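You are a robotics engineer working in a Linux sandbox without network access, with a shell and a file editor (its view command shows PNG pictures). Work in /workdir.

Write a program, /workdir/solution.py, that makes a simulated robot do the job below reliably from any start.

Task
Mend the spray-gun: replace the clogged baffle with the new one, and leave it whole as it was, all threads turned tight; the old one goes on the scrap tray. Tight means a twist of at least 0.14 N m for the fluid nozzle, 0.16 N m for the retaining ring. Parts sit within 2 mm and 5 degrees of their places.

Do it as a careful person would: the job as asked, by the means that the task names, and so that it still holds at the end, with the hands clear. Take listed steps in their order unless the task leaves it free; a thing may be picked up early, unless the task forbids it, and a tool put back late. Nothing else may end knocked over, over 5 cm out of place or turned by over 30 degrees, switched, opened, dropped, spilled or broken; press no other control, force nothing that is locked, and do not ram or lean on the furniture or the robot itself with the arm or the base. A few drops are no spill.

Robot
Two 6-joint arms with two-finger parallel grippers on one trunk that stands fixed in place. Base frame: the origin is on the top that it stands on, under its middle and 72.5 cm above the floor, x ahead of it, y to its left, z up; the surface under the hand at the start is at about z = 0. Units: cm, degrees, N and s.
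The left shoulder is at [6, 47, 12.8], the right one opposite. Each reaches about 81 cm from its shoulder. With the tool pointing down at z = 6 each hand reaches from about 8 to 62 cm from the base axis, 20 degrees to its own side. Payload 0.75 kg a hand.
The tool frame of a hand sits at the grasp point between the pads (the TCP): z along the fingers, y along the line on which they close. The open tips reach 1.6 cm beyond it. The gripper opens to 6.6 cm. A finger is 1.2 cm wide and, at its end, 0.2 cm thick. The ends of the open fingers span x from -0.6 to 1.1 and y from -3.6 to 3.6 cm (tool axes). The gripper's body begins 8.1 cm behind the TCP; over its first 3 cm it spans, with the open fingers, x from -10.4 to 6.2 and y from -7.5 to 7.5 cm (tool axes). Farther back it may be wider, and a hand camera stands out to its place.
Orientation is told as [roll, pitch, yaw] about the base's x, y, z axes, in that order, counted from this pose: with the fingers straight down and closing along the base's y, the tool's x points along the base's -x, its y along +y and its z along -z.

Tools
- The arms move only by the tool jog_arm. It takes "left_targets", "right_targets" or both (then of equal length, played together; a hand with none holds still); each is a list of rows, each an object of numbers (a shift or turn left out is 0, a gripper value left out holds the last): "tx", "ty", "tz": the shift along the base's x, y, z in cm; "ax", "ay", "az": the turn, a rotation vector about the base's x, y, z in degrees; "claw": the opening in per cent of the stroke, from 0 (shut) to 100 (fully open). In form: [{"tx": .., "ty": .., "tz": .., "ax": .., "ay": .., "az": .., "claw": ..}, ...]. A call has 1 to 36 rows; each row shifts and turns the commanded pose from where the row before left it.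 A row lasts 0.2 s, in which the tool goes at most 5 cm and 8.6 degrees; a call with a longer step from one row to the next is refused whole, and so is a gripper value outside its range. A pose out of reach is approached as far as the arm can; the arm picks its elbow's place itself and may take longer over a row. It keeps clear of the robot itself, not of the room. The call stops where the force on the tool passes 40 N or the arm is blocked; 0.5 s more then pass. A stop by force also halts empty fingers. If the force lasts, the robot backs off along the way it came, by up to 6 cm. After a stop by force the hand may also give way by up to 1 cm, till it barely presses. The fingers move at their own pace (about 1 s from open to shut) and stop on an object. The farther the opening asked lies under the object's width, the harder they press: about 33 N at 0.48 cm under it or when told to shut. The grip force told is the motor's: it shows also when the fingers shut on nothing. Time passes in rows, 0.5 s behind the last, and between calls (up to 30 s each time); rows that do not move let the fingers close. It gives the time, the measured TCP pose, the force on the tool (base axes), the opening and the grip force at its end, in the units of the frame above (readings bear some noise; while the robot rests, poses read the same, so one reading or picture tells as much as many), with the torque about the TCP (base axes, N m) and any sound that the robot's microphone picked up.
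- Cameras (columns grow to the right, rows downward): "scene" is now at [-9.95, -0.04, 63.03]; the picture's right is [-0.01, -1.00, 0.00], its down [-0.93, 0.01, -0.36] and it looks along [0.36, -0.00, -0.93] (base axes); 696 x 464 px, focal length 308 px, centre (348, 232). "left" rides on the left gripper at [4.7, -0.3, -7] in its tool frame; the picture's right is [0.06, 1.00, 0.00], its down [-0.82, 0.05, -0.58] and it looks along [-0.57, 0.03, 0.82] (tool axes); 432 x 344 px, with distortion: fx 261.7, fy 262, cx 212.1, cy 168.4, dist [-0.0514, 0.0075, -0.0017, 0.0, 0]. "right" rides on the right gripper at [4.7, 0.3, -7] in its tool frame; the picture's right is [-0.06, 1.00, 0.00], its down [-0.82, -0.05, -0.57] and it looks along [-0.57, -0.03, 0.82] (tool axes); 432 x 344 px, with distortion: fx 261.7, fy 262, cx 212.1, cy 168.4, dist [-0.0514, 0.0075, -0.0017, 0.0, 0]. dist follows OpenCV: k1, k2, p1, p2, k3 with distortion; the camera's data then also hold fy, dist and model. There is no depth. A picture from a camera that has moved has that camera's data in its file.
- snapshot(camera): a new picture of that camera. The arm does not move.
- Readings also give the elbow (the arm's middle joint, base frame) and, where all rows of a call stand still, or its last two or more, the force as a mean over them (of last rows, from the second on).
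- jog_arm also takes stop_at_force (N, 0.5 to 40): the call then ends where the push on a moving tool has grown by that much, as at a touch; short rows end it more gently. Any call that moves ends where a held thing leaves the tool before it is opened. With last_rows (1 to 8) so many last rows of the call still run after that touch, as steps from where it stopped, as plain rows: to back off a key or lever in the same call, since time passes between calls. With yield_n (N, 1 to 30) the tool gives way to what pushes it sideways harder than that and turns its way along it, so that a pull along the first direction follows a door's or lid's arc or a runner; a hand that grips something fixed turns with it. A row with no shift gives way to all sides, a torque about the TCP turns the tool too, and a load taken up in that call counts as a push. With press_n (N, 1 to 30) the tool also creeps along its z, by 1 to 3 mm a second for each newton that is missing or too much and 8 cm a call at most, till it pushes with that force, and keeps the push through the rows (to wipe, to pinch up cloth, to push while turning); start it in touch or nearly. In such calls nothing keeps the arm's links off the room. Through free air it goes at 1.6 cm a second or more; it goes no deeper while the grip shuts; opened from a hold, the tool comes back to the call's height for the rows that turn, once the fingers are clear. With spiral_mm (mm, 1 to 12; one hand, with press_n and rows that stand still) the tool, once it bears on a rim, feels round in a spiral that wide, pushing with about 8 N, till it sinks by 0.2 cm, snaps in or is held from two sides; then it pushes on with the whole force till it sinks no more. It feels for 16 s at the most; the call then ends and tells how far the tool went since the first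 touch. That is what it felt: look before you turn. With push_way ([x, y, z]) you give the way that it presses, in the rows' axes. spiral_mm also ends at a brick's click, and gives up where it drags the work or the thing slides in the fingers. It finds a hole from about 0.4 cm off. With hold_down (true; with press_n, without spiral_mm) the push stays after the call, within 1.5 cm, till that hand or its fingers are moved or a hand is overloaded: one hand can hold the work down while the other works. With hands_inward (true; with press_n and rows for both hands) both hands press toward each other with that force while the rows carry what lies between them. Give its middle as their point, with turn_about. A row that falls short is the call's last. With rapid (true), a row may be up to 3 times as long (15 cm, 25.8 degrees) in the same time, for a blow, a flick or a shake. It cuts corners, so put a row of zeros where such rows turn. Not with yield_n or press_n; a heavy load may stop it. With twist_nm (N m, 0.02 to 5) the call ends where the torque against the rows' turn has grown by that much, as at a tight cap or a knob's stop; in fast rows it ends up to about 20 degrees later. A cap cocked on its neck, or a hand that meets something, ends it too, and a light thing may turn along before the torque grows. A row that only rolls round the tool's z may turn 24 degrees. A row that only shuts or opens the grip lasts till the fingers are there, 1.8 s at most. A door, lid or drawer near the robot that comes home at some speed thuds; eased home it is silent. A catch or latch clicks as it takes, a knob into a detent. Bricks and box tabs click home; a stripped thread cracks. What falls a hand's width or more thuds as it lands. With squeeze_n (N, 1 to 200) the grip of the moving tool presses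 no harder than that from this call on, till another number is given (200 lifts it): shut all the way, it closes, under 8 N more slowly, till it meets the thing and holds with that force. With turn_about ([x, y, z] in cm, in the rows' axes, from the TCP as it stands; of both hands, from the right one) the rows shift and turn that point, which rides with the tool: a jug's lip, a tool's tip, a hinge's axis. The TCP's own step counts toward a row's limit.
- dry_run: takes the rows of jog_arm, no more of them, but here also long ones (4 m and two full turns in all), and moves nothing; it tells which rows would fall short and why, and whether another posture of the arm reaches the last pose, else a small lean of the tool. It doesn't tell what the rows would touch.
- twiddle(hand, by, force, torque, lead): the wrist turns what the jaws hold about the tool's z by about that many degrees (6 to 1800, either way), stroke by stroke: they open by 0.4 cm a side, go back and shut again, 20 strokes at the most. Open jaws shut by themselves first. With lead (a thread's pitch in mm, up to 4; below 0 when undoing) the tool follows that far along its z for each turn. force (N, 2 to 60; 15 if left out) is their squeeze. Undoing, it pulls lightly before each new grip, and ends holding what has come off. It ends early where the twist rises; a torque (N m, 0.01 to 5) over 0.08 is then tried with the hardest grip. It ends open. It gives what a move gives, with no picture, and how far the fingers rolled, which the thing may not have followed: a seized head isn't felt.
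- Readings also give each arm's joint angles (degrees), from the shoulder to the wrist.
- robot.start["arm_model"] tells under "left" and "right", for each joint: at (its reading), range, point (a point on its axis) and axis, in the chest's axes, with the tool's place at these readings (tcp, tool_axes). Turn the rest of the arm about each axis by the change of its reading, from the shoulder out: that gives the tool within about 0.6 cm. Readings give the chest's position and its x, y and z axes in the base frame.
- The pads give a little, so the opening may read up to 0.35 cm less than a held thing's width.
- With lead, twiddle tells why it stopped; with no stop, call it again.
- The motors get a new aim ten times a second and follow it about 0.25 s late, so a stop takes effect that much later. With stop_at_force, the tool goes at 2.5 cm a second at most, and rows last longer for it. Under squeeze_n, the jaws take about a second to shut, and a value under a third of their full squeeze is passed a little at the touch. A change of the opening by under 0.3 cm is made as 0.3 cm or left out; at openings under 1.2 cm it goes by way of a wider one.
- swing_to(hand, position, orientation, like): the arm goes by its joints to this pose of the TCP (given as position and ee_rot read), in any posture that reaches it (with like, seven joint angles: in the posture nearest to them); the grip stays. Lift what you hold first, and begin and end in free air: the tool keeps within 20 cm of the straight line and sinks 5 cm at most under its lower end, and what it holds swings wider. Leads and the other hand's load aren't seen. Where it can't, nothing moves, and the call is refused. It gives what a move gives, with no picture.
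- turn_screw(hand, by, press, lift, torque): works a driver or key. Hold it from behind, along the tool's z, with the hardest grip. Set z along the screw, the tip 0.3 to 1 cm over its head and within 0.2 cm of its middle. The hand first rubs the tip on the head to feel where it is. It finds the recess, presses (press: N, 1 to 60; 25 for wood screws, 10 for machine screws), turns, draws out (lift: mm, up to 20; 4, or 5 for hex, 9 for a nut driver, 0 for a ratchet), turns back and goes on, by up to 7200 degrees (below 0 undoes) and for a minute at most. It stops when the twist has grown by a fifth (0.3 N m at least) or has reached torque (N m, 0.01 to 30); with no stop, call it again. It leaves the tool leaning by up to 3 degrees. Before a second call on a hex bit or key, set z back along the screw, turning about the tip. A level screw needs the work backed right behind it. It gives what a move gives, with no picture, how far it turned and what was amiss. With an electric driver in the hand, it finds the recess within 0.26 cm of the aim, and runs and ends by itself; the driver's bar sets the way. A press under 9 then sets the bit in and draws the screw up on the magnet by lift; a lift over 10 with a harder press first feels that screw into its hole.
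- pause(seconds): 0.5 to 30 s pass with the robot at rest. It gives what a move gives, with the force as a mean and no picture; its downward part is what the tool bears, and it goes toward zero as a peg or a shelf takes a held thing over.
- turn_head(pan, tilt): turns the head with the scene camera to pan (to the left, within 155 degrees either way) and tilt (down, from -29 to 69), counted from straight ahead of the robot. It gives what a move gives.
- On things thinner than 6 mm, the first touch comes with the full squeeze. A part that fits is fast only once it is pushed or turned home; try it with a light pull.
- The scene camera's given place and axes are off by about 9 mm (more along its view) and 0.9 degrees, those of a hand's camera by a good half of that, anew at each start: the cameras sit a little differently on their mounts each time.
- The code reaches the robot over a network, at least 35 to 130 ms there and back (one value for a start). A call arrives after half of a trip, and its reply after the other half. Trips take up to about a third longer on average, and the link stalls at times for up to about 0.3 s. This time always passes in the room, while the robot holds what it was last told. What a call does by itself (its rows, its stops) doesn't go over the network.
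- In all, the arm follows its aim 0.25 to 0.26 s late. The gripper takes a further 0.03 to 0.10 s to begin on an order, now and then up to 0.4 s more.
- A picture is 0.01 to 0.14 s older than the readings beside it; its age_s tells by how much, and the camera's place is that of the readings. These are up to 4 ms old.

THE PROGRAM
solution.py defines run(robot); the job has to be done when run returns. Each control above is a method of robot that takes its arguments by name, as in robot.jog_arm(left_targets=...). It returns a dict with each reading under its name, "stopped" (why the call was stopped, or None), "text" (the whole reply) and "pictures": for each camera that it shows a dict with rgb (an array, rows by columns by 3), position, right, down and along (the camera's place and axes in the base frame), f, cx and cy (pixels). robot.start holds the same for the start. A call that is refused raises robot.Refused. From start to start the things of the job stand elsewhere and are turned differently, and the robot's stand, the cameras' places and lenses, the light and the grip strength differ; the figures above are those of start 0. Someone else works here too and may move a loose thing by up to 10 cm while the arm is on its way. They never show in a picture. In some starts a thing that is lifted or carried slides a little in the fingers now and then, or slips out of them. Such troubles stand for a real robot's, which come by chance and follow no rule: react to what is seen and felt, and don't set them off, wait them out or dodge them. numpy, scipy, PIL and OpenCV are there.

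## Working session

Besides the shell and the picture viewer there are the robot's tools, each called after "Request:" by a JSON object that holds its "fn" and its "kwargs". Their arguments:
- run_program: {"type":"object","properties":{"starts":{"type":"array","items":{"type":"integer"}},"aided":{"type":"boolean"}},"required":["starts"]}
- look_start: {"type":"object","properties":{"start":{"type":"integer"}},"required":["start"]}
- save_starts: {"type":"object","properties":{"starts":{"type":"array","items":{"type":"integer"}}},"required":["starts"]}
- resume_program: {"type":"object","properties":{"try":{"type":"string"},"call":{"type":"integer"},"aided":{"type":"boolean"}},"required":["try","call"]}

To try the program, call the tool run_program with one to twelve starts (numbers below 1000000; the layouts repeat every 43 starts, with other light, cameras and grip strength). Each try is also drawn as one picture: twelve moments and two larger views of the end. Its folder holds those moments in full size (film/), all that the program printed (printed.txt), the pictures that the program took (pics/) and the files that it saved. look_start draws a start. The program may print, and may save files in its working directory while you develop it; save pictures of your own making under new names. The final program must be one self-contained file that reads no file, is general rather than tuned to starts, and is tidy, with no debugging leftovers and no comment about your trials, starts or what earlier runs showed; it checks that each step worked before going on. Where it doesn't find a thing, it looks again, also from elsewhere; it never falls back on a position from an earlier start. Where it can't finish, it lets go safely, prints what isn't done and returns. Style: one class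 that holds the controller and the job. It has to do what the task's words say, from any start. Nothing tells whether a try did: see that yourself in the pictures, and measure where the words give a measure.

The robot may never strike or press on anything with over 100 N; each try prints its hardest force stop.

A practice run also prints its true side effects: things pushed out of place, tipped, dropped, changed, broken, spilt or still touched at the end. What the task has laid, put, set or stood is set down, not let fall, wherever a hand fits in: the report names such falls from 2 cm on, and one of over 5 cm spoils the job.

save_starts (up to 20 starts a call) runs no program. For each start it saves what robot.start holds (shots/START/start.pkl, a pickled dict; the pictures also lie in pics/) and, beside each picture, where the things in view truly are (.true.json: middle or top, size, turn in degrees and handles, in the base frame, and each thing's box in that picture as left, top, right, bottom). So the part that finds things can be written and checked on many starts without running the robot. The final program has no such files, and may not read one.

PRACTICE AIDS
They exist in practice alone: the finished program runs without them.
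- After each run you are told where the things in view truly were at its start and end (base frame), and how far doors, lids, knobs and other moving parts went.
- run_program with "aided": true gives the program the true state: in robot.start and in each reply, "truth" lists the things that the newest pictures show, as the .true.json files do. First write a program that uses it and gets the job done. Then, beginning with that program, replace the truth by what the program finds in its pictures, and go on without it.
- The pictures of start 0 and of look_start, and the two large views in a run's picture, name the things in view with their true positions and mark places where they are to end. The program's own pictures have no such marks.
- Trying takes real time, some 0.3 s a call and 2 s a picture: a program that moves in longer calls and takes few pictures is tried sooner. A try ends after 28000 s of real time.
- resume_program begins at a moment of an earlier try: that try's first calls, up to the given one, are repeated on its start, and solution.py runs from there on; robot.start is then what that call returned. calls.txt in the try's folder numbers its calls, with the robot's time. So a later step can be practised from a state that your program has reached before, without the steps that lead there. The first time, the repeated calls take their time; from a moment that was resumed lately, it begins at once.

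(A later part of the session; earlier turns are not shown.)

```bash
cd /workdir && sed -n 1,420p core.py
```

```text
from contextlib import suppress
from types import SimpleNamespace as Record

import cv2
import numpy as np
from numpy.linalg import inv, norm, solve
from scipy.spatial.transform import Rotation

DOWN = np.diag([-1.0, 1.0, -1.0])
JOINTS = [0, 1, 3, 4, 5, 6]
STROKE = 6.6
TIP = 1.6
PLAY = np.array([0.12, 1.0, 0.2, 0.15, 0.25, 0.15])
SCATTER = np.array([0.06, 0.15, 0.1, 0.1, 0.1, 0.15])
SLACK = np.array([0.15, 0.15, 0.2, 0.5, 0.5, 0.5])
JITTER = np.array([0.02, 0.02, 0.02, 0.08, 0.08, 0.08])

# Pictures are balanced on the wooden top and split into lightness, redness and yellowness.
WOOD = np.float32([0.78, 0.64, 0.49])
OPPONENT = np.float32([[1 / 3, 2, 0], [1 / 3, -2, 2], [1 / 3, 0, -2]])

# How these three change on leaving a solid across its outline.
ANY = (0, 0, 0)
LIGHT = (-1, 0, 0)
DARK = (1, 0, 0)
GREY = (0.7, 0.5, 0.5)
WHITE = (-0.6, 0.55, 0.6)
BRASS = (-0.3, -0.2, -0.93)
SHINY = (-0.7, 0, -0.7)
RED = (0, -1, 0)

# seat, entry: the height of a part's foot when it is home, and where it first meets the gun.
# grasp: the height of the TCP over that foot. colour: lightness, and redness and yellowness for each lightness.
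# tilts: how it can come to rest after a fall. waist: where on its axis it is taken then.
PARTS = {
    "retaining ring": Record(width=4.75, height=3.9, seat=10.8, entry=15.0, grasp=2.5, colour=(0.48, 0.08, 0.03),
                             bore=2.05, tilts=(90, 180), waist=2.0, pitch=0.2, twist=0.38),
    "air cap": Record(width=3.06, height=3.0, seat=13.8, entry=15.3, grasp=2.7, colour=(0.65, 0.04, 0.04),
                      bore=1.25, tilts=(97, 180), waist=1.5, pitch=0),
    "fluid nozzle": Record(width=2.16, height=2.1, seat=13.8, entry=14.7, grasp=2.0, colour=(0.7, 0.33, 0.65),
                           bore=0.52, tilts=(90, 130), waist=0.55, pitch=0.13, twist=0.33),
    "seal ring": Record(width=3.1, height=0.8, seat=13.0, entry=14.7, grasp=1.9, colour=(0.67, 0.92, 0.46),
                        bore=0.52, tilts=(90,), waist=0.4, pitch=0),
    "clogged baffle": Record(width=3.4, height=1.2, seat=11.8, entry=14.7, grasp=2.0, colour=(0.48, -0.1, -0.3),
                             bore=0.52, tilts=(90,), waist=0.6, pitch=0),
    "new baffle": Record(width=3.4, height=1.2, seat=11.8, entry=14.7, grasp=2.0, colour=(0.9, 0.05, 0.04),
                         bore=0.52, tilts=(90,), waist=0.6, pitch=0),
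}
RING, CAP, NOZZLE, SEAL, OLD, NEW = PARTS
AHEAD = 55
TABLE = np.stack(np.meshgrid(np.arange(-15, AHEAD, 0.25), np.arange(-50, 55, 0.25), [0.0], indexing="ij"), -1)[:, :, 0]
OVERHEAD = 21.5
HEAD_POSES = (0, 69), (25, 62), (-25, 62), (0, 52)


class SprayGunJob:
    @staticmethod
    def rigid(x=(0, 0, 0), turn=(0, 0, 0)):
        T = np.eye(4)
        T[:3, :3] = cv2.Rodrigues(np.radians(np.array(turn, float)))[0]
        T[:3, 3] = x
        return T

    def step(self, x):
        return self.rigid(x[:3], x[3:])

    @staticmethod
    def unstep(T):
        return np.r_[T[:3, 3], Rotation.from_matrix(T[:3, :3]).as_rotvec(degrees=True)]

    @staticmethod
    def frame(R, x):
        U, _, V = np.linalg.svd(R)
        T = np.eye(4)
        T[:3, :3], T[:3, 3] = U @ V, x
        return T

    @staticmethod
    def apply(T, X):
        return X @ T[:3, :3].T + T[:3, 3]

    def gap_between(self, A, B):
        """Shift and turn, in fixed axes, that lead from pose A to pose B."""
        turn = Rotation.from_matrix(B[:3, :3] @ A[:3, :3].T).as_rotvec(degrees=True)
        return np.r_[B[:3, 3] - A[:3, 3], turn]

    def moved(self, T, x):
        out = self.rigid(turn=x[3:]) @ T
        out[:3, 3] = T[:3, 3] + x[:3]
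        return out

    def upright(self, x, yaw, lean=0):
        return self.rigid(x, (0, 0, yaw)) @ self.rigid(turn=(0, -lean, 0)) @ self.frame(DOWN, (0, 0, 0))

    # shapes
    @staticmethod
    def lathe(*circles, at=(0, 0), n=40):
        a = np.arange(n) * 2 * np.pi / n
        return np.vstack([np.c_[at[0] + r * np.cos(a), at[1] + r * np.sin(a), np.full(n, z)] for r, z in circles])

    @staticmethod
    def box(xs, ys, zs):
        return np.array([(x, y, z) for x in xs for y in ys for z in zs], float)

    @staticmethod
    def rod(a, b, r, n=20, phase=0):
        a, b = np.array(a, float), np.array(b, float)
        side = np.cross(b - a, (0, 0, 1)) / norm((b - a)[:2])
        t = np.arange(n) * 2 * np.pi / n + phase
        rim = r * (np.outer(np.cos(t), side) + np.outer(np.sin(t), np.cross(side, b - a) / norm(b - a)))
        return np.vstack([a + rim, b + rim])

    def shape(self, name):
        """A part as convex solids, each with the look of its outline against the table."""
        lathe = self.lathe
        if name == RING:
            return [(lathe((2.32, 0), (2.41, 0.9), (2.41, 3.14), (2.2, 3.87)), GREY), (lathe((1.56, 3.9)), ANY)]
        if name == CAP:
            horns = [(self.box((-0.43, 0.43), (0.98 * s, 1.31 * s), (2, 3)), ANY) for s in (-1, 1)]
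            return [(lathe((1.74, 0), (1.74, 0.38)), ANY), (lathe((1.55, 0.4), (1.55, 1.95)), ANY),
                    (lathe((0.5, 2.1)), ANY)] + horns
        if name == NOZZLE:
            return [(lathe((1.09, 0), (1.09, 1.03)), BRASS), (lathe((1.12, 1.03)), SHINY),
                    (lathe((0.605, 1.29), (0.12, 2.12)), ANY), (lathe((0.12, 2.12), n=12), DARK)]
        if name == SEAL:
            return [(lathe((1.56, 0), (1.56, 0.77)), RED), (lathe((0.53, 0.73)), ANY)]
        if name == OLD:
            return [(lathe((1.7, 0), (1.7, 1.19)), GREY), (lathe((0.55, 1.15)), ANY)]
        holes = [(lathe((0.16, 1.2), at=at, n=12), DARK) for at in lathe((1.2, 0), n=8)]
        return [(lathe((1.71, 0), (1.71, 1.2)), WHITE), (lathe((1.71, 1.2)), LIGHT), (lathe((0.52, 1.2)), DARK)] + holes

    def resting(self, name, tilt):
        """A part's pose as it rests at this tilt, with its waist over the origin and its top toward x."""
        T = self.rigid(turn=(0, tilt, 0)) @ self.rigid((0, 0, -PARTS[name].waist))
        T[2, 3] -= min(self.apply(T, X)[:, 2].min() for X, _ in self.shape(name))
        return T

    def gun(self):
        """The gun with the parts that are on it. What has been put back loosely only hides what is behind it."""
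        lathe, box, rod, on = self.lathe, self.box, self.rod, self.fitted
        solids = [(box((-5.03, 5.03), (-13.56, 4.51), (0, 0.63)), GREY)]
        solids += [(lathe((0.525, 0.82), at=(x, y), n=12), LIGHT) for x in (-3.84, 3.84) for y in (3.21, -12.31)]
        solids += [(box((-3, 3), (-9.9, -4), (0.8, 7)), None), (box((-3.8, 3.8), (-7.6, -6.2), (1, 2.6)), None),
                   (rod((0, -13.17, 3.16), (0, -15.38, 2.73), 0.77), BRASS),
                   (rod((0, -1.6, 6.5), (0, -12.8, 3.9), 1.7, 4, np.pi / 4), None),
                   (rod((-1.7, 0, 5.9), (-3, 0, 5.9), 0.76), BRASS), (lathe((1.1, 1.4), (1.65, 3.5), (1.65, 9)), None),
                   (rod((0, 3.61, 6.83), (0, 4.57, 6.24), 0.97, 6), BRASS),
                   (rod((0, 1.5, 8.44), (0, 3.5, 6.88), 0.757), LIGHT), (lathe((2.05, 9.6), (2.05, 10.7)), None)]
        if RING in on:
            solids += [(lathe((2.25, 10.8), (2.27, 13.9), (2.15, 14.75)), DARK)]
        else:
            top = 13.8 if SEAL in on else 13.0 if on else 11.8
            solids += [(lathe((2.055, 10.73), (1.89, 11.8)), LIGHT)]
            solids += [(lathe((1.71, 11.8), (1.71, 13)), ANY if OLD in on else None)] * bool(on)
            solids += [(lathe((1.56, 13), (1.56, 13.8)), RED if OLD in on else None)] * (SEAL in on)
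            if NOZZLE in on:
                solids += [(lathe((1.08, 13.8), (1.08, 14.9)), ANY), (lathe((0.6, 15.1), (0.1, 15.9)), None)]
            else:
                solids += [(lathe((0.495, top), (0.495, 14.7)), (-0.3, 0.8, -0.5) if SEAL in on else BRASS)]
            solids += [(lathe((1.78, 13.8), (1.78, 14.2)), None)] * (CAP in on)
        if CAP in on:
            solids += [(lathe((1.53, 14.6), (1.53, 15.9)), None), (lathe((1.534, 15.9)), LIGHT), (lathe((0.48, 15.97)), DARK)]
            solids += [(box((-0.43, 0.43), (0.9 * s, 1.35 * s), (15.9, 16.8)), None) for s in (-1, 1)]
        return solids

    def placed(self, T, solids):
        return [(self.apply(T, X), edge) for X, edge in solids]

    @staticmethod
    def fingers(gap, whole=True):
        tip = [(-0.05, 0, TIP), (0.93, 0, TIP), (0.93, 0.19, TIP), (1.55, 1.49, -1.4), (-1.47, 0.4, -2.4)]
        root = [(-2.9, 0.8, -6.4), (2.3, 4, -2.5), (2.3, 0.8, -5), (-2.6, 4, -5)]
        X = np.array(tip + root * whole) + (0, gap / 2, 0)
        return [X, X * (1, -1, 1)]

    # arms
    def __init__(self, robot):
        self.robot, self.now = robot, robot.start
        self.random = np.random.default_rng(0)
        self.world = np.eye(4)
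        self.gun_place, self.scene_error = np.eye(4), np.eye(4)
        self.fitted, self.lying, self.fallen, self.vacant = [OLD, SEAL, NOZZLE, CAP, RING], {}, {}, []
        self.tray, self.leaflet = None, None
        self.undone, self.turns, self.loose, self.misses = 0, {}, False, 0
        self.left, self.right = self.new_arm("left"), self.new_arm("right")

    def new_arm(self, name):
        model, chest = self.now["arm_model"][name], np.array(self.now["chest position"])
        axes = np.array(model["axis"])[JOINTS]
        arm = Record(name=name, at=np.array(model["at"])[JOINTS], points=np.array(model["point"])[JOINTS] + chest,
                     axes=axes / norm(axes, axis=1)[:, None], limits=np.array(model["range"])[JOINTS],
                     tcp=self.frame(np.array(model["tool_axes"]).T, model["tcp"] + chest),
                     lag=np.r_[np.zeros(12), PLAY], side=np.ones(6), held=None, hold=np.eye(4),
                     hand=1 if name == "left" else -1,
                     lag_cov=np.diag(np.r_[0.5, 0.5, 0.5, 0.1, 0.1, 0.1, 0.1, 0.5, 0.3, 0.1, 0.2, 0.1, 0.15 * PLAY] ** 2),
                     seen_at=np.zeros(3), centred=False, cal=np.zeros(18),
                     cov=np.diag(np.r_[1, 1, 1, 2.5, 2.5, 3.5, 1.5, 1.5, 0.2, 0.3, 0.3, 2, SLACK] ** 2))
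        roll, pitch, yaw = 5 * np.round(np.array(self.now[name + "_ee_rot"]) / 5)
        arm.command = self.upright(self.now[name + "_position"], yaw, -pitch)
        arm.given_mount = inv(self.reading(arm)) @ self.camera_pose(self.now["pictures"][name])
        arm.mount = arm.given_mount
        return arm

    def reading(self, arm):
        turn = Rotation.from_euler("xyz", self.now[arm.name + "_ee_rot"], degrees=True).as_matrix()
        return self.frame(turn @ DOWN, self.now[arm.name + "_position"])

    def opening(self, arm):
        return self.now[arm.name + "_finger_gap"]

    def forward(self, arm, q):
        T, axes, points = np.eye(4), [], []
        for axis, point, angle in zip(arm.axes, arm.points, q - arm.at):
            axes.append(T[:3, :3] @ axis)
            points.append(self.apply(T, point))
            turn = self.rigid(turn=axis * angle)
            turn[:3, 3] = point - turn[:3, :3] @ point
            T = T @ turn
        T, axes = T @ arm.tcp, np.array(axes)
        return T, np.r_[np.radians(np.cross(axes, T[:3, 3] - points)).T, axes.T], points

    def inverse(self, arm, T, q):
        for _ in range(40):
            now, J, _ = self.forward(arm, q)
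            error = self.gap_between(now, T)
            if norm(error) < 1e-3:
                return q
            change = solve(J.T @ J + 1e-5 * np.eye(6), J.T @ error)
            q = q + change / max(1, np.abs(change).max() / 20)
        return None

    def joints(self, arm, T=None):
        q = np.array(self.now[arm.name + "_joint angles"])[JOINTS]
        return self.inverse(arm, self.reading(arm) if T is None else T, q)

    def tool(self, arm, q=None, cal=None):
        """True pose of the tool in the gun's frame."""
        q, cal = self.joints(arm) if q is None else q, arm.cal if cal is None else cal
        return self.moved(self.step(cal[6:12]) @ self.world @ self.forward(arm, q + cal[:6])[0], cal[12:])

    def joints_for(self, arm, poses):
        """Joint angles that lead from where the arm is through these true poses, or None."""
        path = [self.joints(arm) + arm.cal[:6]]
        for T in poses:
            path.append(self.inverse(arm, inv(self.step(arm.cal[6:12]) @ self.world) @ self.moved(T, -arm.cal[12:]), path[-1]))
            if path[-1] is None:
                return None
        path = np.array(path[1:]) - arm.cal[:6]
        spare = np.minimum(path - arm.limits[:, 0], arm.limits[:, 1] - path)
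        return path if spare.min() > 1 and spare[:, 2].min() > 16 else None

    def call(self, name, **arguments):
        reply = getattr(self.robot, name)(**arguments)
        if "left_position" in reply:
            self.now = reply
        return reply

    def forget_lag(self, arm):
        arm.command, arm.lag[:6] = self.reading(arm), 0
        arm.lag_cov[:6], arm.lag_cov[:, :6] = 0, 0
        arm.lag_cov[:6, :6] = np.eye(6) * 0.3 ** 2

    def send(self, arm, poses, gap=None, **options):
        rows = []
        for T in poses:
            d = self.gap_between(arm.command, T)
            n = int(max(1, np.ceil(norm(d[:3]) / 4.9), np.ceil(norm(d[3:]) / 8.5)))
            rows += [dict(zip(("tx", "ty", "tz", "ax", "ay", "az"), (d / n).tolist())) for _ in range(n)]
            arm.command = T
        if gap is not None:
            rows[0]["claw"] = float(np.clip(100 * gap / STROKE, 0, 100))
        for i in range(0, len(rows), 36):
            reply = self.call("jog_arm", **{arm.name + "_targets": rows[i:i + 36]}, **options)
            if reply["stopped"] or "out of reach" in reply["text"]:
                self.forget_lag(arm)
                return reply["stopped"] or "it can't get there"
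        return None

    def lag_terms(self, arm, q, side):
        """How the joints' lag depends on: a shift and a turn of the command, their sag, and their friction."""
        T, J, _ = self.forward(arm, q)
        back = inv(J)
        return np.c_[back[:, :3], back[:, 3:] @ T[:3, :3], np.eye(6), np.diag(side)]

    def drive(self, arm, path, gap=None, free=True, slack=False, **options):
        """Runs through joint angles, leading each joint by its lag, which free moves teach."""
        start = turned_at = self.joints(arm)
        idle = np.abs(np.array(path) - start).max(axis=0) < 0.03
        effort = np.where(idle, 0.5, 1) * (1, not slack, not slack, 1, 1, 1)
        before, poses = self.reading(arm), []
        for q in path:
            going = np.abs(q - turned_at) >= 0.03
            arm.side, turned_at = np.where(going, np.sign(q - turned_at), arm.side), np.where(going, q, turned_at)
            H = self.lag_terms(arm, q, arm.side * effort)
            poses.append(self.forward(arm, q + H @ arm.lag)[0])
        stopped = self.send(arm, poses, gap, **options)
        d = self.gap_between(before, self.reading(arm))
        far = min(1, norm(d[:3]) / 30 + norm(d[3:]) / 300)
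        arm.lag_cov += np.diag(np.repeat([0.03 ** 2 + 0.3 ** 2 * far, 1e-4, 1e-4 + 0.2 ** 2 * far, 0], (3, 3, 6, 6)))
        if stopped and not options.keys() & {"stop_at_force", "twist_nm"}:
            raise RuntimeError("the arm was stopped: %s" % stopped)
        if free and not stopped:
            now = self.joints(arm)
            stuck = (effort < 1) | ((np.abs(now - start) < 0.06) & (arm.side * (q - now) < 0))
            noise = np.diag((0.14 + 2 * PLAY * stuck) ** 2)
            gain = arm.lag_cov @ H.T @ inv(H @ arm.lag_cov @ H.T + noise)
            arm.lag = arm.lag + gain @ (q - now)
            arm.lag_cov -= gain @ H @ arm.lag_cov
        return stopped

    def follow(self, arm, poses, gap=None, **options):
        path = self.joints_for(arm, poses)
        if path is None:
            raise RuntimeError("a place is out of reach")
        return self.drive(arm, path, gap, **options)

    @staticmethod
    def yaw_of(T, middle=0):
        return (np.degrees(np.arctan2(-T[0, 1], T[1, 1])) - middle + 180) % 360 - 180 + middle

    def route(self, arm, goals, pace=3.0):
        """Straight lines from the tool through the goals, easing into each; the wrist turns within its range."""
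        poses = [self.tool(arm)]
        for B in goals:
            A = poses[-1]
            swing = self.yaw_of(B, -65 * arm.hand) - self.yaw_of(A, -65 * arm.hand)
            d = self.gap_between(self.moved(A, np.r_[0, 0, 0, 0, 0, swing]), B)
            d[3:] = self.rigid(turn=(0, 0, -swing))[:3, :3] @ d[3:]
            n = int(max(1, np.ceil(norm(d[:3]) / pace), np.ceil(np.hypot(norm(d[3:]), swing) / 7)))
            share = np.linspace(0, 1, n + 1 + (n > 2))[1:]
            for s in 0.6 * share + 0.4 * np.sin(share * np.pi / 2):
                poses.append(self.moved(self.moved(A, d * s), np.r_[0, 0, 0, 0, 0, swing * s]))
        return poses[1:]

    def go(self, arm, *goals, pace=3.0, gap=None, **options):
        return self.follow(arm, self.route(arm, goals, pace), gap, **options)

    def trim(self, arm, goal, across=0.04, height=0.08, tilt=0.5):
        """Settles at a pose with the joints that serve best; each one that is moved brings its own scatter."""
        scale = np.array([across, across, height, tilt, tilt, 1.2])
        for _ in range(12):
            q = self.joints(arm)
            miss = self.gap_between(self.tool(arm, q), goal) / scale
            if np.abs(miss).max() < 1:
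                return True
            J = np.kron(np.eye(2), self.world[:3, :3]) @ self.forward(arm, q)[1] / scale[:, None]
            options = []
            for used in np.array(list(np.ndindex(*[2] * 6))[1:], bool):
                change = np.zeros(6)
                change[used] = np.linalg.lstsq(J[:, used], miss, rcond=None)[0]
                scatter = SCATTER * used * np.where(change * arm.side < 0, 1.3, 1)
                options.append((norm(miss - J @ change) ** 2 + 0.6 * norm(J * scatter) ** 2, change))
            self.drive(arm, [q + min(options, key=lambda o: o[0])[1]])
        return False

    def grip(self, arm, gap, **options):
        self.send(arm, [arm.command], gap, **options)
        return self.opening(arm)

    # seeing
    def camera_pose(self, picture):
        return self.frame(np.array([picture[k] for k in ("right", "down", "along")]).T, picture["position"])

    @staticmethod
    def balanced(rgb):
        pixels = rgb[::3, ::3].reshape(-1, 3).astype(np.float32)
        red, green, blue = pixels.T
        warm = pixels[(red > 1.12 * blue) & (red < 1.6 * green) & (green > 60)]
        image = np.sqrt(rgb * (WOOD / np.median(warm if len(warm) > 200 else pixels + 1, axis=0))) @ OPPONENT
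        return np.dstack([cv2.GaussianBlur(image[..., i], (0, 0), blur) for i, blur in enumerate((0.6, 0.9, 0.9))])

    def view(self, picture):
        rgb = picture["rgb"]
        return Record(rgb=rgb, image=self.balanced(rgb),
                      focal=np.array([picture["f"], picture.get("fy", picture["f"])]),
                      centre=np.array([picture["cx"], picture["cy"]]), dist=picture.get("dist", np.zeros(5)),
                      given=self.camera_pose(picture), size=np.array(rgb.shape[1::-1]),
                      blocked=np.zeros(rgb.shape[:2], np.uint8))

    def look(self, arm):
        view = self.view(self.call("snapshot", camera=arm.name)["pictures"][arm.name])
        view.q = self.joints(arm)
        view.pose = self.tool(arm, view.q) @ arm.mount
        self.block(view, [self.apply(inv(arm.mount), X) for X in self.fingers(self.opening(arm))])
        return view

    @staticmethod
    def project(view, X):
        p = X[..., :2] / np.maximum(X[..., 2:], 0.3)
        x, y = p[..., 0], p[..., 1]
        k1, k2, p1, p2, k3 = view.dist
        r = np.minimum(x * x + y * y, 2)
        gain = 1 + r * (k1 + r * (k2 + r * k3))
        bent = np.stack([x * gain + 2 * p1 * x * y + p2 * (r + 2 * x * x),
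                         y * gain + 2 * p2 * x * y + p1 * (r + 2 * y * y)], -1)
        return bent * view.focal + view.centre

    def cover(self, view, mask, X, margin=4):
        """Paints a convex solid, given in the camera's frame, and tells the corners of its outline."""
        uv = np.clip(self.project(view, X), -20000, 20000).astype(np.float32)
        rim = cv2.convexHull(uv, returnPoints=False).ravel()
        polygon = np.round(uv[rim]).astype(np.int32)
        cv2.fillConvexPoly(mask, polygon, 1)
        cv2.polylines(mask, [polygon], True, 1, margin)
        return np.r_[rim, rim[0]], uv

    def block(self, view, solids, margin=5):
        """Marks what convex solids hide, as far as they are in front of the camera."""
        for X in solids:
            front, back = X[X[:, 2] > 1.5][:, None], X[X[:, 2] <= 1.5]
            cut = front + (back - front) * (front[..., 2:] - 1.5) / (front[..., 2:] - back[:, 2:])
            if len(front):
                self.cover(view, view.blocked, np.hstack([front, cut]).reshape(-1, 3), margin)

    def outline(self, view, solids, pose, spacing=4.0, blocked=True):
        """Visible points on the rims of convex solids, which are listed from back to front."""
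        covered = view.blocked * np.uint8(blocked)
        found = [np.zeros((0, 9))]
        for X, edge in solids[::-1]:
            hidden = covered.copy()
```

```bash
cd /workdir && sed -n 420,520p core.py
```

```text
            hidden = covered.copy()
            rim, uv = self.cover(view, covered, self.apply(pose, X))
            along = np.r_[0, np.cumsum(norm(np.diff(uv[rim], axis=0), axis=1) + 1e-6)]
            if along[-1] < 10:
                covered = hidden
            elif edge is not None:
                n = max(8, int(along[-1] / spacing))
                s = (np.arange(n) + 0.5) * along[-1] / n
                k = np.searchsorted(along, s) - 1
                A, B = X[rim[k]], X[rim[k + 1]]
                P = A + (B - A) * ((s - along[k]) / (along[k + 1] - along[k]))[:, None]
                at = np.round(self.project(view, self.apply(pose, P))).astype(int)
                keep = np.all((at > 3) & (at < view.size - 4), axis=1)
                keep[keep] = hidden[at[keep, 1], at[keep, 0]] == 0
                found.append(np.c_[P, (B - A) / norm(B - A, axis=1)[:, None], np.tile(edge, (n, 1))][keep])
        return np.vstack(found)

    def normals(self, view, marks, pose):
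        X = self.apply(pose, marks[:, :3])
        uv = self.project(view, X)
        tangent = self.project(view, X + 0.01 * marks[:, 3:6] @ pose[:3, :3].T) - uv
        tangent /= norm(tangent, axis=1)[:, None] + 1e-12
        return X, uv, tangent, tangent[:, ::-1] * (1, -1)

    def edges(self, view, marks, pose, reach):
        """For each outline point: its normal in the picture, the way to the best edge, and that edge's strength."""
        X, uv, tangent, normal = self.normals(view, marks, pose)
        s = np.arange(-reach - 1, reach + 1.01, 0.5)
        rays = uv[:, None] + s[:, None] * normal[:, None]
        profile = sum(cv2.remap(view.image, (rays + o * tangent[:, None]).astype(np.float32), None, cv2.INTER_LINEAR,
                                borderMode=cv2.BORDER_REPLICATE) for o in (-1, 0, 1)) / 3
        slope, colour = profile[:, 2:] - profile[:, :-2], marks[:, None, 6:].astype(np.float32)
        e = np.where(colour.any(axis=2), (slope * colour).sum(axis=2), norm(slope, axis=2))
        before, here, after, s = e[:, :-2], e[:, 1:-1], e[:, 2:], s[2:-2]
        merit = (here > before) * (here >= after) * np.minimum(here, 0.08 + 0.3 * here) * np.exp(-(s / reach) ** 2)
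        best = np.arange(len(X)), merit.argmax(axis=1)
        a, b, c = before[best], here[best], after[best]
        strength = b * (merit[best] > 0)
        offset = s[best[1]] + np.clip(0.25 * (a - c) / np.minimum(a - 2 * b + c, -1e-9), -0.25, 0.25)
        return X, normal, offset, strength

    def align(self, view, marks, pose, x, prior, reaches):
        for reach in reaches:
            T = pose @ self.step(x)
            X, normal, offset, strength = self.edges(view, marks, T, reach)
            g = np.c_[normal, -(normal * X[:, :2]).sum(axis=1) / X[:, 2]] * (view.focal[0] / X[:, 2:]) @ pose[:3, :3]
            J = np.c_[g, np.radians(np.cross((X - T[:3, 3]) @ pose[:3, :3], g))]
            trust, change = np.clip(strength / 0.04 - 0.2, 0, 1), np.zeros(6)
            for _ in range(4):
                w = trust / (1 + ((offset - J @ change) / max(0.5, reach / 4)) ** 2)
                information = J.T @ (w[:, None] * J)
                change = solve(information + prior, J.T @ (w * offset) - prior @ x)
            x = x + change
        hits = trust * np.exp(-(offset - J @ change) ** 2)
        return x, hits.sum() / max(len(hits), 20), information

    def guesses(self, view, solids, pose, cov, count):
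        """Draws many corrections of a pose and keeps those that lay most of the outline on edges."""
        marks = self.outline(view, solids, pose, 7, blocked=False)
        if len(marks) < 8:
            return []
        _, uv, _, normal = self.normals(view, marks, pose)
        flow = np.array([self.normals(view, marks, pose @ self.step(0.01 * e))[1] - uv for e in np.eye(6)]) / 0.01
        draws = 1.3 * self.random.normal(size=(250, 200, 6)) @ np.linalg.cholesky(cov).T
        slopes = np.array([cv2.Sobel(view.image, -1, *way, scale=1 / 8) for way in ((1, 0), (0, 1))])
        slopes[:, view.blocked > 0] = 0
        total = np.zeros(draws.shape[:2])
        for i, colour in enumerate(marks[:, 6:].astype(np.float32)):
            at = (uv[i] + draws @ flow[:, i]).astype(np.float32)
            low = np.clip(at.min(axis=(0, 1)) - 3, 0, view.size - 8).astype(int)
            high = np.clip(at.max(axis=(0, 1)) + 4, low + 8, view.size).astype(int)
            slope = np.tensordot(normal[i].astype(np.float32), slopes[:, low[1]:high[1], low[0]:high[0]], 1)
            strength = slope @ colour if colour.any() else norm(slope, axis=2)
            strength = cv2.dilate(np.clip(strength / 0.05 - 0.25, 0, 1), np.ones((4, 4)))
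            total += cv2.remap(strength, at - np.float32(low), None, cv2.INTER_LINEAR)
        best = draws.reshape(-1, 6)[np.argsort(-total.ravel())[:400]]
        shifts, kept = np.tensordot(best, flow, 1), []
        while len(best) and len(kept) < count:
            kept.append(best[0])
            apart = norm(shifts - shifts[0], axis=2).mean(axis=1) > 2.5
            best, shifts = best[apart], shifts[apart]
        return kept

    def fit(self, view, solids, pose, cov, count=5):
        """Refines a pose in the camera's frame; gives the correction, the share of edges met and the information."""
        prior, results = inv(cov), [(np.zeros(6), 0, np.zeros((6, 6)))]
        for x in [np.zeros(6)] + self.guesses(view, solids, pose, cov, count):
            for spacing, reaches in ((6, (3, 3) if x.any() else (6, 4)), (3, (3, 2, 2, 2))):
                marks = self.outline(view, solids, pose @ self.step(x), spacing)
                if len(marks) < 8:
                    break
                x, score, information = self.align(view, marks, pose, x, prior, reaches)
            else:
                results.append((x, score, information))
        return max(results, key=lambda r: r[1] - 0.003 * r[0] @ prior @ r[0])
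```

```bash
cd /workdir && sed -n 1,400p job.py
```

```text
    def calibrate_mount(self, arm):
        """Finds how the camera sits on the hand from the fingertips in its picture."""
        view = self.look(arm)
        view.blocked[:] = 0
        tips = self.fingers(self.opening(arm), False)
        ends = [(np.vstack([X[3:] + (0, 0, 0.5), X[3:] - (0, 0, 1)]), None) for X in tips]
        x, score, _ = self.fit(view, [(X, DARK) for X in tips] + ends, inv(arm.given_mount), np.eye(6) * 0.5 ** 2, 10)
        if score > 0.8:
            arm.mount = inv(self.step(x)) @ arm.given_mount
        return score > 0.8

    def sight(self, arm, view, least=0.4):
        """Finds the gun in a hand's picture and improves that arm's calibration by it."""
        def pose_at(cal):
            return inv(self.tool(arm, view.q, cal) @ arm.mount) @ self.gun_place

        here = self.tool(arm, view.q)[:3, 3]
        keep = np.r_[np.ones(12), np.full(6, np.exp(-(norm(here - arm.seen_at) / 25) ** 1.5))]
        arm.cal, arm.seen_at = arm.cal * keep, here
        arm.cov = arm.cov * np.outer(keep, keep) + np.diag((1 - keep ** 2) * np.r_[np.zeros(12), SLACK ** 2])
        pose = pose_at(arm.cal)
        H = np.array([self.unstep(inv(pose) @ pose_at(arm.cal + 0.01 * e)) / 0.01 for e in np.eye(18)]).T
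        cov = H @ arm.cov @ H.T + H[:, 12:] @ np.diag(JITTER ** 2) @ H[:, 12:].T
        x, score, information = self.fit(view, self.gun(), pose, cov, 12 if np.trace(cov[:3, :3]) > 1 else 3)
        if score < least:
            return False
        gain = arm.cov @ H.T @ inv(cov)
        arm.cal = arm.cal + gain @ x
        arm.cov = arm.cov - gain @ (cov - inv(inv(cov) + information / 2)) @ gain.T
        view.pose = self.tool(arm, view.q) @ arm.mount
        return True

    def measure(self, view, solids, place, spread, count=5):
        """The pose of a thing that is known to about this spread along and about its own axes, and how well it fits."""
        x, score, _ = self.fit(view, solids, inv(view.pose) @ place, np.diag(np.square(spread, dtype=float)), count)
        return place @ self.step(x), score

    def check_hold(self, arm):
        """Takes a picture and measures in it how the held part sits between the fingers."""
        view, solids = self.look(arm), self.shape(arm.held)
        self.check_grip(arm)
        axes = np.kron(np.eye(2), arm.hold[:3, :3])
        pose, results = inv(arm.mount) @ arm.hold, []
        for doubt, spread in ((0, (0.15, 0.04, 0.12, 0.5, 0.8, 8)), (0.08, (0.4, 0.08, 0.4, 1, 7, 12))):
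            x, score, _ = self.fit(view, solids, pose, axes.T @ np.diag(np.square(spread)) @ axes, 3)
            results.append((score - doubt, x))
        score, x = max(results, key=lambda r: r[0])
        if score > 0.4:
            arm.hold = arm.hold @ self.step(x)
        self.block(view, [X for X, _ in self.placed(inv(arm.mount) @ arm.hold, solids)], 7)
        return view

    def holds(self, arm):
        return -0.45 < self.opening(arm) - PARTS[arm.held].width < 0.05

    def check_grip(self, arm):
        if not self.holds(arm):
            raise RuntimeError("the %s isn't between the fingers" % arm.held)

    # the table
    def plan(self, view, z):
        """The picture's colours as seen from above on the level z; zero where it doesn't show that level."""
        X = self.apply(inv(view.pose) @ self.world, TABLE + (0, 0, z))
        at = self.project(view, X).astype(np.float32)
        image = cv2.remap(view.image, at, None, cv2.INTER_LINEAR)
        image[..., 0] = np.maximum(image[..., 0], 0.4)
        image[..., 1:] /= image[..., :1] + 0.02
        return image * (cv2.remap(1 - view.blocked, at, None, cv2.INTER_NEAREST) * (X[..., 2] > 1))[..., None]

    def patches(self, mask, least):
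        """The points of each patch of a plan that covers so many square centimetres, the largest first."""
        count, labels, sizes, _ = cv2.connectedComponentsWithStats(mask.astype(np.uint8))
        order = sorted(range(1, count), key=lambda i: -sizes[i, 4])
        return [self.apply(self.world, TABLE[labels == i]) for i in order if sizes[i, 4] > 16 * least]

    def scene(self):
        view = self.view(self.call("snapshot", camera="scene")["pictures"]["scene"])
        view.pose = self.world @ view.given @ self.scene_error
        for arm in (self.left, self.right):
            T, _, points = self.forward(arm, self.joints(arm))
            cube = self.box(*[(-4, 4)] * 3)
            links = [np.vstack([points[i] + cube, points[j] + cube]) for i, j in ((0, 2), (2, 4))]
            links += [self.apply(T, X) for X in self.fingers(STROKE) + [self.box((-7, 7), (-8, 8), (-7, -21))]]
            self.block(view, [self.apply(inv(view.given), X) for X in links])
        return view

    def find_gun(self, view):
        """Puts the origin of all places under the gun's axis. Its handle is the purple thing."""
        top, found = self.plan(view, 7), []
        for X in self.patches((top[..., 1] > 0.15) & (top[..., 1] < 0.6) & (top[..., 2] < -0.15), 5)[:4]:
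            along = np.linalg.svd(X - X.mean(axis=0), full_matrices=False)[2][0]
            for way in (along, -along):
                guess = self.rigid(X.mean(axis=0) + 7 * way, (0, 0, np.degrees(np.arctan2(-way[0], way[1]))))
                found.append(self.measure(view, self.gun(), guess, (1, 1.5, 0.7, 0.7, 0.7, 5), 8))
        place, score = max(found, key=lambda f: f[1], default=(None, 0))
        if score < 0.65:
            return False
        eye, foot = view.pose[:3, 3], place[:3, 3]
        self.world = self.rigid(-(eye + (foot - eye) * eye[2] / (eye[2] - foot[2])))
        self.gun_place = self.rigid(turn=(0, 0, self.yaw_of(place)))
        view.pose = self.gun_place @ inv(place) @ view.pose
        self.scene_error = inv(self.world @ view.given) @ view.pose
        return True

    def find_leaflet(self, view):
        """Its foot is the straight front edge of the large pale patch."""
        top = self.plan(view, 0)
        pale = (top[..., 0] > 0.68) & (top[..., 1] + top[..., 2] < 0.27)
        for X in self.patches(cv2.morphologyEx(pale.astype(np.uint8), cv2.MORPH_OPEN, np.ones((3, 3))), 150)[:1]:
            options = []
            for yaw in range(-50, 51):
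                Y = self.apply(self.rigid(turn=(0, 0, -yaw)), X)
                front = np.sort(Y[:, 0])[30]
                foot = Y[np.abs(Y[:, 0] - front - 0.4) < 0.6, 1]
                options.append((len(foot), yaw, front, np.percentile(foot, (1, 99)).mean()))
            _, yaw, front, middle = max(options)
            self.leaflet = self.rigid(turn=(0, 0, yaw)) @ self.rigid((front, middle, 0))

    def find_tray(self, view):
        top, guesses = self.plan(view, 1.5), [] if self.tray is None else [self.tray]
        solids = [(np.vstack([self.box((-6.5, 6.5), (-5, 5), (2.8,)), self.box((-6.2, 6.2), (-4.7, 4.7), (0,))]), RED)]
        for X in self.patches((top[..., 1] > 0.6) & (top[..., 2] < 0.3), 25)[:1]:
            centre, _, yaw = cv2.minAreaRect(X[:, :2].astype(np.float32))
            guesses += [self.rigid((*centre, 0), (0, 0, yaw + turn)) for turn in (0, 90)]
        found = [self.measure(view, solids, guess, (1.5, 1.5, 0.2, 0.5, 0.5, 6)) for guess in guesses]
        place, score = max(found, key=lambda f: f[1], default=(None, 0))
        if score > 0.6:
            self.tray = self.rigid((*place[:2, 3], 0), (0, 0, self.yaw_of(place)))
        return score > 0.6

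    def hide_fixtures(self, view):
        solids = [X for X, _ in self.placed(self.gun_place, self.gun()[5:])]
        solids += [self.apply(self.world, self.lathe((4.8, 0), (4.8, 4), (3, 10), n=12))]
        solids += [self.apply(self.world, self.lathe((10, 0), (10, 3), (7, 12), at=arm.points[0], n=12)) for arm in (self.left, self.right)]
        if self.leaflet is not None:
            solids.append(self.apply(self.leaflet, np.array([(z / 2, y, z) for y in (-21, 21) for z in (0, 26.5)])))
        self.block(view, [self.apply(inv(view.pose), X) for X in solids], 2)

    def shows(self, view, name, place):
        """Whether nothing hides a part at this place from a camera."""
        X = self.apply(inv(view.pose) @ place, self.shape(name)[0][0])
        at = np.round(self.project(view, X)).astype(int)
        return np.all((at > 0) & (at < view.size)) and not view.blocked[at[:, 1], at[:, 0]].any()

    def locate(self, view, name):
        """A part's place and tilt, or None. Its last place and patches of its colour are tried against its shape."""
        part, X, found = PARTS[name], self.apply(self.world, TABLE), []
        last = self.lying.get(name)

        def near(place, radius):
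            return norm((X - place[:3, 3])[..., :2], axis=2) < radius

        def judge(guess, tilt, credit):
            own, solids = self.resting(name, tilt), self.shape(name)[:3 if name == CAP and tilt else None]
            eye = (inv(guess @ own) @ view.pose)[:3, 3] - (0, 0, part.waist)
            if eye[2] < 0:
                solids = solids[::-1] + [(self.lathe((part.bore, 0)), DARK)]
            if tilt and abs(eye[2]) < 0.25 * norm(eye):
                solids = [solid for solid in solids if np.ptp(solid[0][:, 2])]
            place, score = self.measure(view, self.placed(own, solids), guess, (0.5, 0.5, 0.25, 0.6, 0.6, 10), 4)
            if score + credit > 0.42:
                found.append((score + credit + 0.5 * inside[near(place, 0.3)].max(initial=0), place, tilt))

        top = self.plan(view, min(part.height, 0.4 * part.height + 0.6))
        like = np.exp(-0.5 * np.square((top - part.colour) / (0.25 if name in self.fallen else 0.16, 0.1, 0.13)).sum(axis=2))
        for other in self.lying.keys() - {name}:
            like[near(self.lying[other], PARTS[other].width / 2 + 0.3)] = 0
        like[np.all(np.abs(self.apply(inv(self.gun_place), X) + (0, 4.5, 0)) < (5.3, 9.3, 1), axis=2)] = 0
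        size = int(part.width * 3)
        inside = cv2.blur(like, (size, size))
        stands_out = inside - cv2.blur(like, (3 * size, 3 * size))
        for place in self.vacant:
            stands_out[near(place, 2)] = 0
        ways = [(0, yaw) for yaw in {CAP: (0, 45, 90, 135), NEW: (0, 22)}.get(name, (0,))]
        ways += [(tilt, yaw) for tilt in part.tilts * (name in self.fallen) for yaw in range(0, 360 if tilt < 180 else 1, 30)]
        if last is not None:
            stands_out *= near(last, 13)
            judge(last, self.fallen.get(name, 0), 0.03 if name in self.fallen else 0.1)
        for tried in range(5):
            peak = np.unravel_index(stands_out.argmax(), like.shape)
            sure = max([f[0] for f in found], default=0) > 0.9 and (tried or name not in self.fallen)
            if sure or stands_out[peak] < 0.1:
                break
            stands_out[near(self.rigid(X[peak]), part.width)] = 0
            doubt = last is not None and norm(X[peak] - last[:3, 3]) > 2 and not self.shows(view, name, last)
            for tilt, yaw in ways:
                judge(self.rigid(X[peak], (0, 0, yaw)), tilt, -0.2 * doubt)
        score, place, tilt = max(found, key=lambda f: f[0], default=(0, None, 0))
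        return (self.rigid(place[:3, 3], (0, 0, self.yaw_of(place))), tilt) if score > 0.65 else None

    def missing(self):
        return [name for name in PARTS if name not in [*self.fitted, *self.lying, self.left.held, self.right.held]]

    def survey(self):
        """Looks from the head where the loose things are now. How a fallen part lies is left to a closer look."""
        view = self.scene()
        self.hide_fixtures(view)
        self.find_tray(view)
        for name in [name for name in self.lying if not self.fallen.get(name)] + self.missing():
            found = self.locate(view, name)
            if found and (name not in self.lying or norm((found[0] - self.lying[name])[:2, 3]) > 1.5):
                self.lying[name] = self.rigid((0, 0, -found[0][2, 3])) @ found[0]

    def look_round(self, found):
        """Surveys the table with the head turned this way and that until something is found."""
        for pan, tilt in HEAD_POSES:
            self.call("turn_head", pan=pan, tilt=tilt)
            self.survey()
            if found():
                break
        self.call("turn_head", pan=HEAD_POSES[0][0], tilt=HEAD_POSES[0][1])
        return found()

    def search(self, name):
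        """Looks for a part from the head with the arms out of the way, then from the hands."""
        for arm in (self.left, self.right):
            self.retire(arm)
        self.look_round(lambda: name in self.lying)
        for arm in (self.left, self.right):
            for x, y, yaw in ((18, 30, -90), (18, 16, -90), (30, 24, -135), (20, 20, 0), (22, 22, -180), (16, 12, 60)):
                poses = None if name in self.lying else self.way_to(arm, self.world @ self.upright((x, y * arm.hand, 27), yaw * arm.hand), 20)
                if poses:
                    self.follow(arm, poses)
                    self.spot(arm, name)
            self.retire(arm)
        if name not in self.lying:
            self.fallen[name], self.vacant = 0, []
            raise RuntimeError("the %s wasn't found" % name)

    def lose_track(self, name):
        self.vacant.append(self.lying.pop(name))
        self.misses += 1
        if name in self.fallen:
            self.fallen[name] = 0

    # room to move
    def hand_points(self, gap):
        X, share = self.fingers(gap)[0], np.linspace(0, 1, 4)[:, None, None]
        finger = (X[[0, 1, 2, 3, 3, 4, 4]] * share + X[[4, 3, 3, 6, 7, 5, 8]] * (1 - share)).reshape(-1, 3)
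        rail = self.box((-3.5, 0, 3.5), np.linspace(-7.5, 7.5, 7), (-8.1, -13))
        cameras = self.box((-10.4, -8, -5.5), (-3.2, 0, 3.2), (-8.1, -13)), self.box((3.5, 6.5), (-2.2, 0, 2.2), (-6.2, -10))
        return np.vstack([finger, finger * (1, -1, 1), rail, *cameras, self.box((-3.5, 3.5), (-3.5, 3.5), (-17, -21))])

    def room(self, X, but=None):
        """For each set of points, about how far it keeps from all that stands on the table."""
        def post(foot, radius, top):
            return np.maximum(norm(X[..., :2] - foot[:2], axis=-1) - radius, X[..., 2] - top)

        def block(place, low, high):
            Y = self.apply(inv(place), X)
            return np.maximum(low - Y, Y - high).max(axis=-1)

        trunk = self.world[:3, 3]
        mast = norm((X + np.maximum(0, X[..., 2:] - 10) * (0.33, 0, 0) - trunk)[..., :2], axis=-1) - 2.2
        gaps = [trunk[0] + AHEAD - X[..., 0], mast, post(trunk, 3, 10), post(trunk, 4.7, 4), post(np.zeros(3), 2.4, 17),
                block(self.gun_place, (-3.1, 0, 5), (1.2, 5.1, 9)), block(self.gun_place, (-3.8, -15.5, 0), (3.8, 0, 8.8)),
                block(self.gun_place, (-5, -13.6, -9), (5, 4.5, 0.7))]
        gaps += [post(trunk + arm.points[0], *size) for arm in (self.left, self.right) for size in ((11, 4), (9, 18))]
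        gaps += [post(place[:3, 3], PARTS[name].width / 2, PARTS[name].height)
                 for name, place in self.lying.items() if name != but]
        if self.tray is not None:
            hollow = block(self.tray, (-5.8, -4.3, -9), (5.8, 4.3, 9))
            gaps.append(np.maximum(block(self.tray, (-6.5, -5, -9), (6.5, 5, 2.8)), -hollow))
        if self.leaflet is not None:
            gaps.append(block(self.leaflet @ self.rigid(turn=(0, 25, 0)), (0, -22, -30), (30, 22, 30)))
        return np.min(gaps, axis=0).min(axis=-1)

    def raised(self, T, by=0.0, least=-99.0):
        return self.moved(T, np.r_[0, 0, max(by, least - T[2, 3]), 0, 0, 0])

    def backed(self, T, by):
        return T @ self.rigid((0, 0, -by))

    def way_to(self, arm, goal, detours=200):
        """A way to a pose that keeps clear of things and is within reach: the lowest plain one, or else a detour."""
        X, here = self.hand_points(max(self.opening(arm), 5)), self.tool(arm)
        if arm.held:
            X = np.vstack([X, self.apply(arm.hold, self.shape(arm.held)[0][0][::4])])
        ways = [(first, [], last) for first in (0, 10, OVERHEAD) for last in (0, 10, OVERHEAD)] + [(27, [], 27)]
        yaws = sorted(self.yaw_of(T, -65 * arm.hand) for T in (here, goal))
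        for _ in range(detours):
            first, last, z, yaw = self.random.uniform((5, 5, 12, yaws[0] - 30), (25, 25, 29, yaws[1] + 30))
            via = self.random.normal((here + goal)[:2, 3] / 2 + (0, 6 * arm.hand), 9)
            ways.append((first, [self.upright((*via, z), yaw)], last))
        best, least = None, -np.inf
        for tried, (first, via, last) in enumerate(ways):
            poses = self.route(arm, [self.raised(here, least=first), *via, self.raised(goal, least=last), goal])
            room = self.room(np.array([self.apply(T, X) for T in [here] + poses]))
            wanted = min(3, room[0], room[-1]) - 0.3
            if room.min() > max(least, min(1, wanted - 0.6)) and self.joints_for(arm, poses) is not None:
                best, least = poses, room.min()
            if least > wanted - tried / 50:
                break
        return best

    def travel(self, arm, goal, gap=None):
        poses = self.way_to(arm, goal)
        if poses is None:
            raise RuntimeError("there is no clear way")
        self.follow(arm, poses, gap)

    def retire(self, arm):
        rest = self.world @ self.upright((25, 44 * arm.hand, 30), 0)
        if norm((rest - self.tool(arm))[:3, 3]) > 8:
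            self.travel(arm, rest)

    def grasp(self, name, foot, yaw, lean=0):
        """The tool's pose with the part in the middle of the pads and the fingertips just over its foot."""
        sin, cos = np.sin(np.radians(lean)), np.cos(np.radians(lean))
        ahead = (0.22 + max(sin / 2, 0)) * cos - 1.2 * sin
        height = PARTS[name].grasp + TIP * (cos - 1) + max(1.1 * sin, -0.6 * sin)
        return self.rigid(foot, (0, 0, yaw)) @ self.upright((ahead, 0, height), 0, lean)

    def grasp_lying(self, name, yaw, lean):
        """A grasp on the table. A part that has toppled is taken at its waist, and the yaw counts from its axis."""
        place, tilt = self.lying[name], self.fallen.get(name)
        if not tilt:
            return self.grasp(name, place[:3, 3], yaw, lean)
        waist = self.apply(self.resting(name, tilt), np.array([0, 0, PARTS[name].waist]))
        return place @ self.upright(waist, yaw, lean) @ self.rigid((-0.3, 0, -1))

    def best_grasp(self, arm, name):
        """The yaw and lean with room round them that are nearest to the usual ones, or to a toppled part's axis."""
        tilt, X, options = self.fallen.get(name), self.hand_points(PARTS[name].width + 1.8), []
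        if tilt:
            yaws = range(0, 360, 180 if tilt < 180 else 30)
            ways = [(-lean * (1 if yaw >= 180 else -1) / 10, yaw, lean) for yaw in yaws for lean in range(-36, 37, 12)]
        else:
            usual = -90 * arm.hand + (name == CAP) * self.yaw_of(self.lying[name])
            ways = [(abs(turn) / 90 + abs(lean) / 8, usual + turn * arm.hand, lean)
                    for lean in (0, 15, -15, 30, 42) for turn in range(-165, 181, 15)]
        for cost, yaw, lean in ways:
            T = self.grasp_lying(name, yaw, lean)
            poses = [self.raised(T, z) for z in (0, 3, 6, 9)] + [self.backed(T, 4), self.backed(T, 8)]
            room = self.room(np.array([self.apply(T, X) for T in poses]), name).min()
            if room > -0.2:
                options.append((cost + 4 * max(0, 1.8 - room) + self.misses * self.random.random(), yaw, lean))
        for _, yaw, lean in sorted(options):
            if self.reaches(arm, self.grasp_lying(name, yaw, lean)):
                return yaw, lean
        self.lose_track(name)
        raise RuntimeError("the %s can't be reached" % name)

    def reaches(self, arm, T):
        return self.joints_for(arm, self.route(arm, [self.raised(T, 9), self.backed(T, 8), T], 8)) is not None

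    def free_spot(self, arm, leans=(0,)):
        """A place near the gun, a yaw and a lean at which the hand has room to set its part down."""
        name = arm.held
        spots = np.array([(x, y * arm.hand, 0) for x in range(-34, 25, 2) for y in range(-4, 36)], float)
        from_shoulder = norm((spots - self.apply(self.world, arm.points[0]))[:, :2], axis=1)
        fit = (from_shoulder > 20) & (from_shoulder < 50) & (spots[:, 0] - self.world[0, 3] > -10)
        spots, from_shoulder = spots[fit], from_shoulder[fit]
        cost = norm(spots, axis=1) + 1.5 * np.maximum(0, 27 - from_shoulder)
        cost += 1.5 * np.maximum(0, 18 - norm(spots - self.world[:3, 3], axis=1))
        for other, place in self.lying.items():
            cost += 4 * np.maximum(0, (11 if other == NEW else 8) - norm(spots - place[:3, 3], axis=1))
        for lean in leans:
            options = []
            for turn in (0, -45, 45, -90, 90) + (135, 180, -135) * bool(lean):
                yaw = (turn - 90) * arm.hand
                X = self.apply(self.grasp(name, (0, 0, 0), yaw, lean), self.hand_points(PARTS[name].width + 1.8))
                X = np.vstack([X, self.lathe((3, 0), n=8)])
                room = np.min([self.room(spots[:, None] + X + (0, 0, z)) for z in (0, 8, 16)], axis=0)
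                options += [(cost[i] + 8 * max(0, 3 - room[i]) + abs(turn) / 10, i, yaw) for i in np.flatnonzero(room > 1)]
            for _, i, yaw in sorted(options)[:200]:
                T = self.grasp(name, spots[i], yaw, lean)
                if self.reaches(arm, T) and self.way_to(arm, self.raised(T, 6), 20):
                    return spots[i], yaw, lean
        raise RuntimeError("there is no room for the %s" % name)

    # handling
    def push(self, arm):
        return self.now[arm.name + "_ft_force"][2]

    def lower(self, arm, goal, step=0.2, force=8):
        """Sinks by small steps towards a pose, steering against drift; tells whether something bore the tool."""
        z, drift = self.tool(arm)[2, 3], np.zeros(2)
        while z > goal[2, 3] + 0.01:
            z = max(goal[2, 3], z - step)
            self.follow(arm, [self.moved(goal, np.r_[-drift, z - goal[2, 3], 0, 0, 0])], free=False)
            T = self.tool(arm)
            drift, short = np.clip(drift + 0.5 * (T - goal)[:2, 3], -0.15, 0.15), T[2, 3] - z
            if self.push(arm) > force + 8 or short > 0.15 and self.push(arm) > force or short > 0.6:
                return True
        return False

    def close_on(self, arm, name, place):
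        arm.held, arm.hold = name, inv(self.tool(arm)) @ place
        self.follow(arm, [self.tool(arm)], free=False, slack=True)
        self.grip(arm, 0)
        arm.hold[1, 3] = 0
        if not self.holds(arm):
            self.let_go(arm)
            raise RuntimeError("the fingers didn't get the %s" % name)

    def let_go(self, arm):
        self.follow(arm, [self.tool(arm)], free=False, slack=True)
        gap, arm.held = PARTS[arm.held].width + 1.4, None
        self.grip(arm, gap)
```

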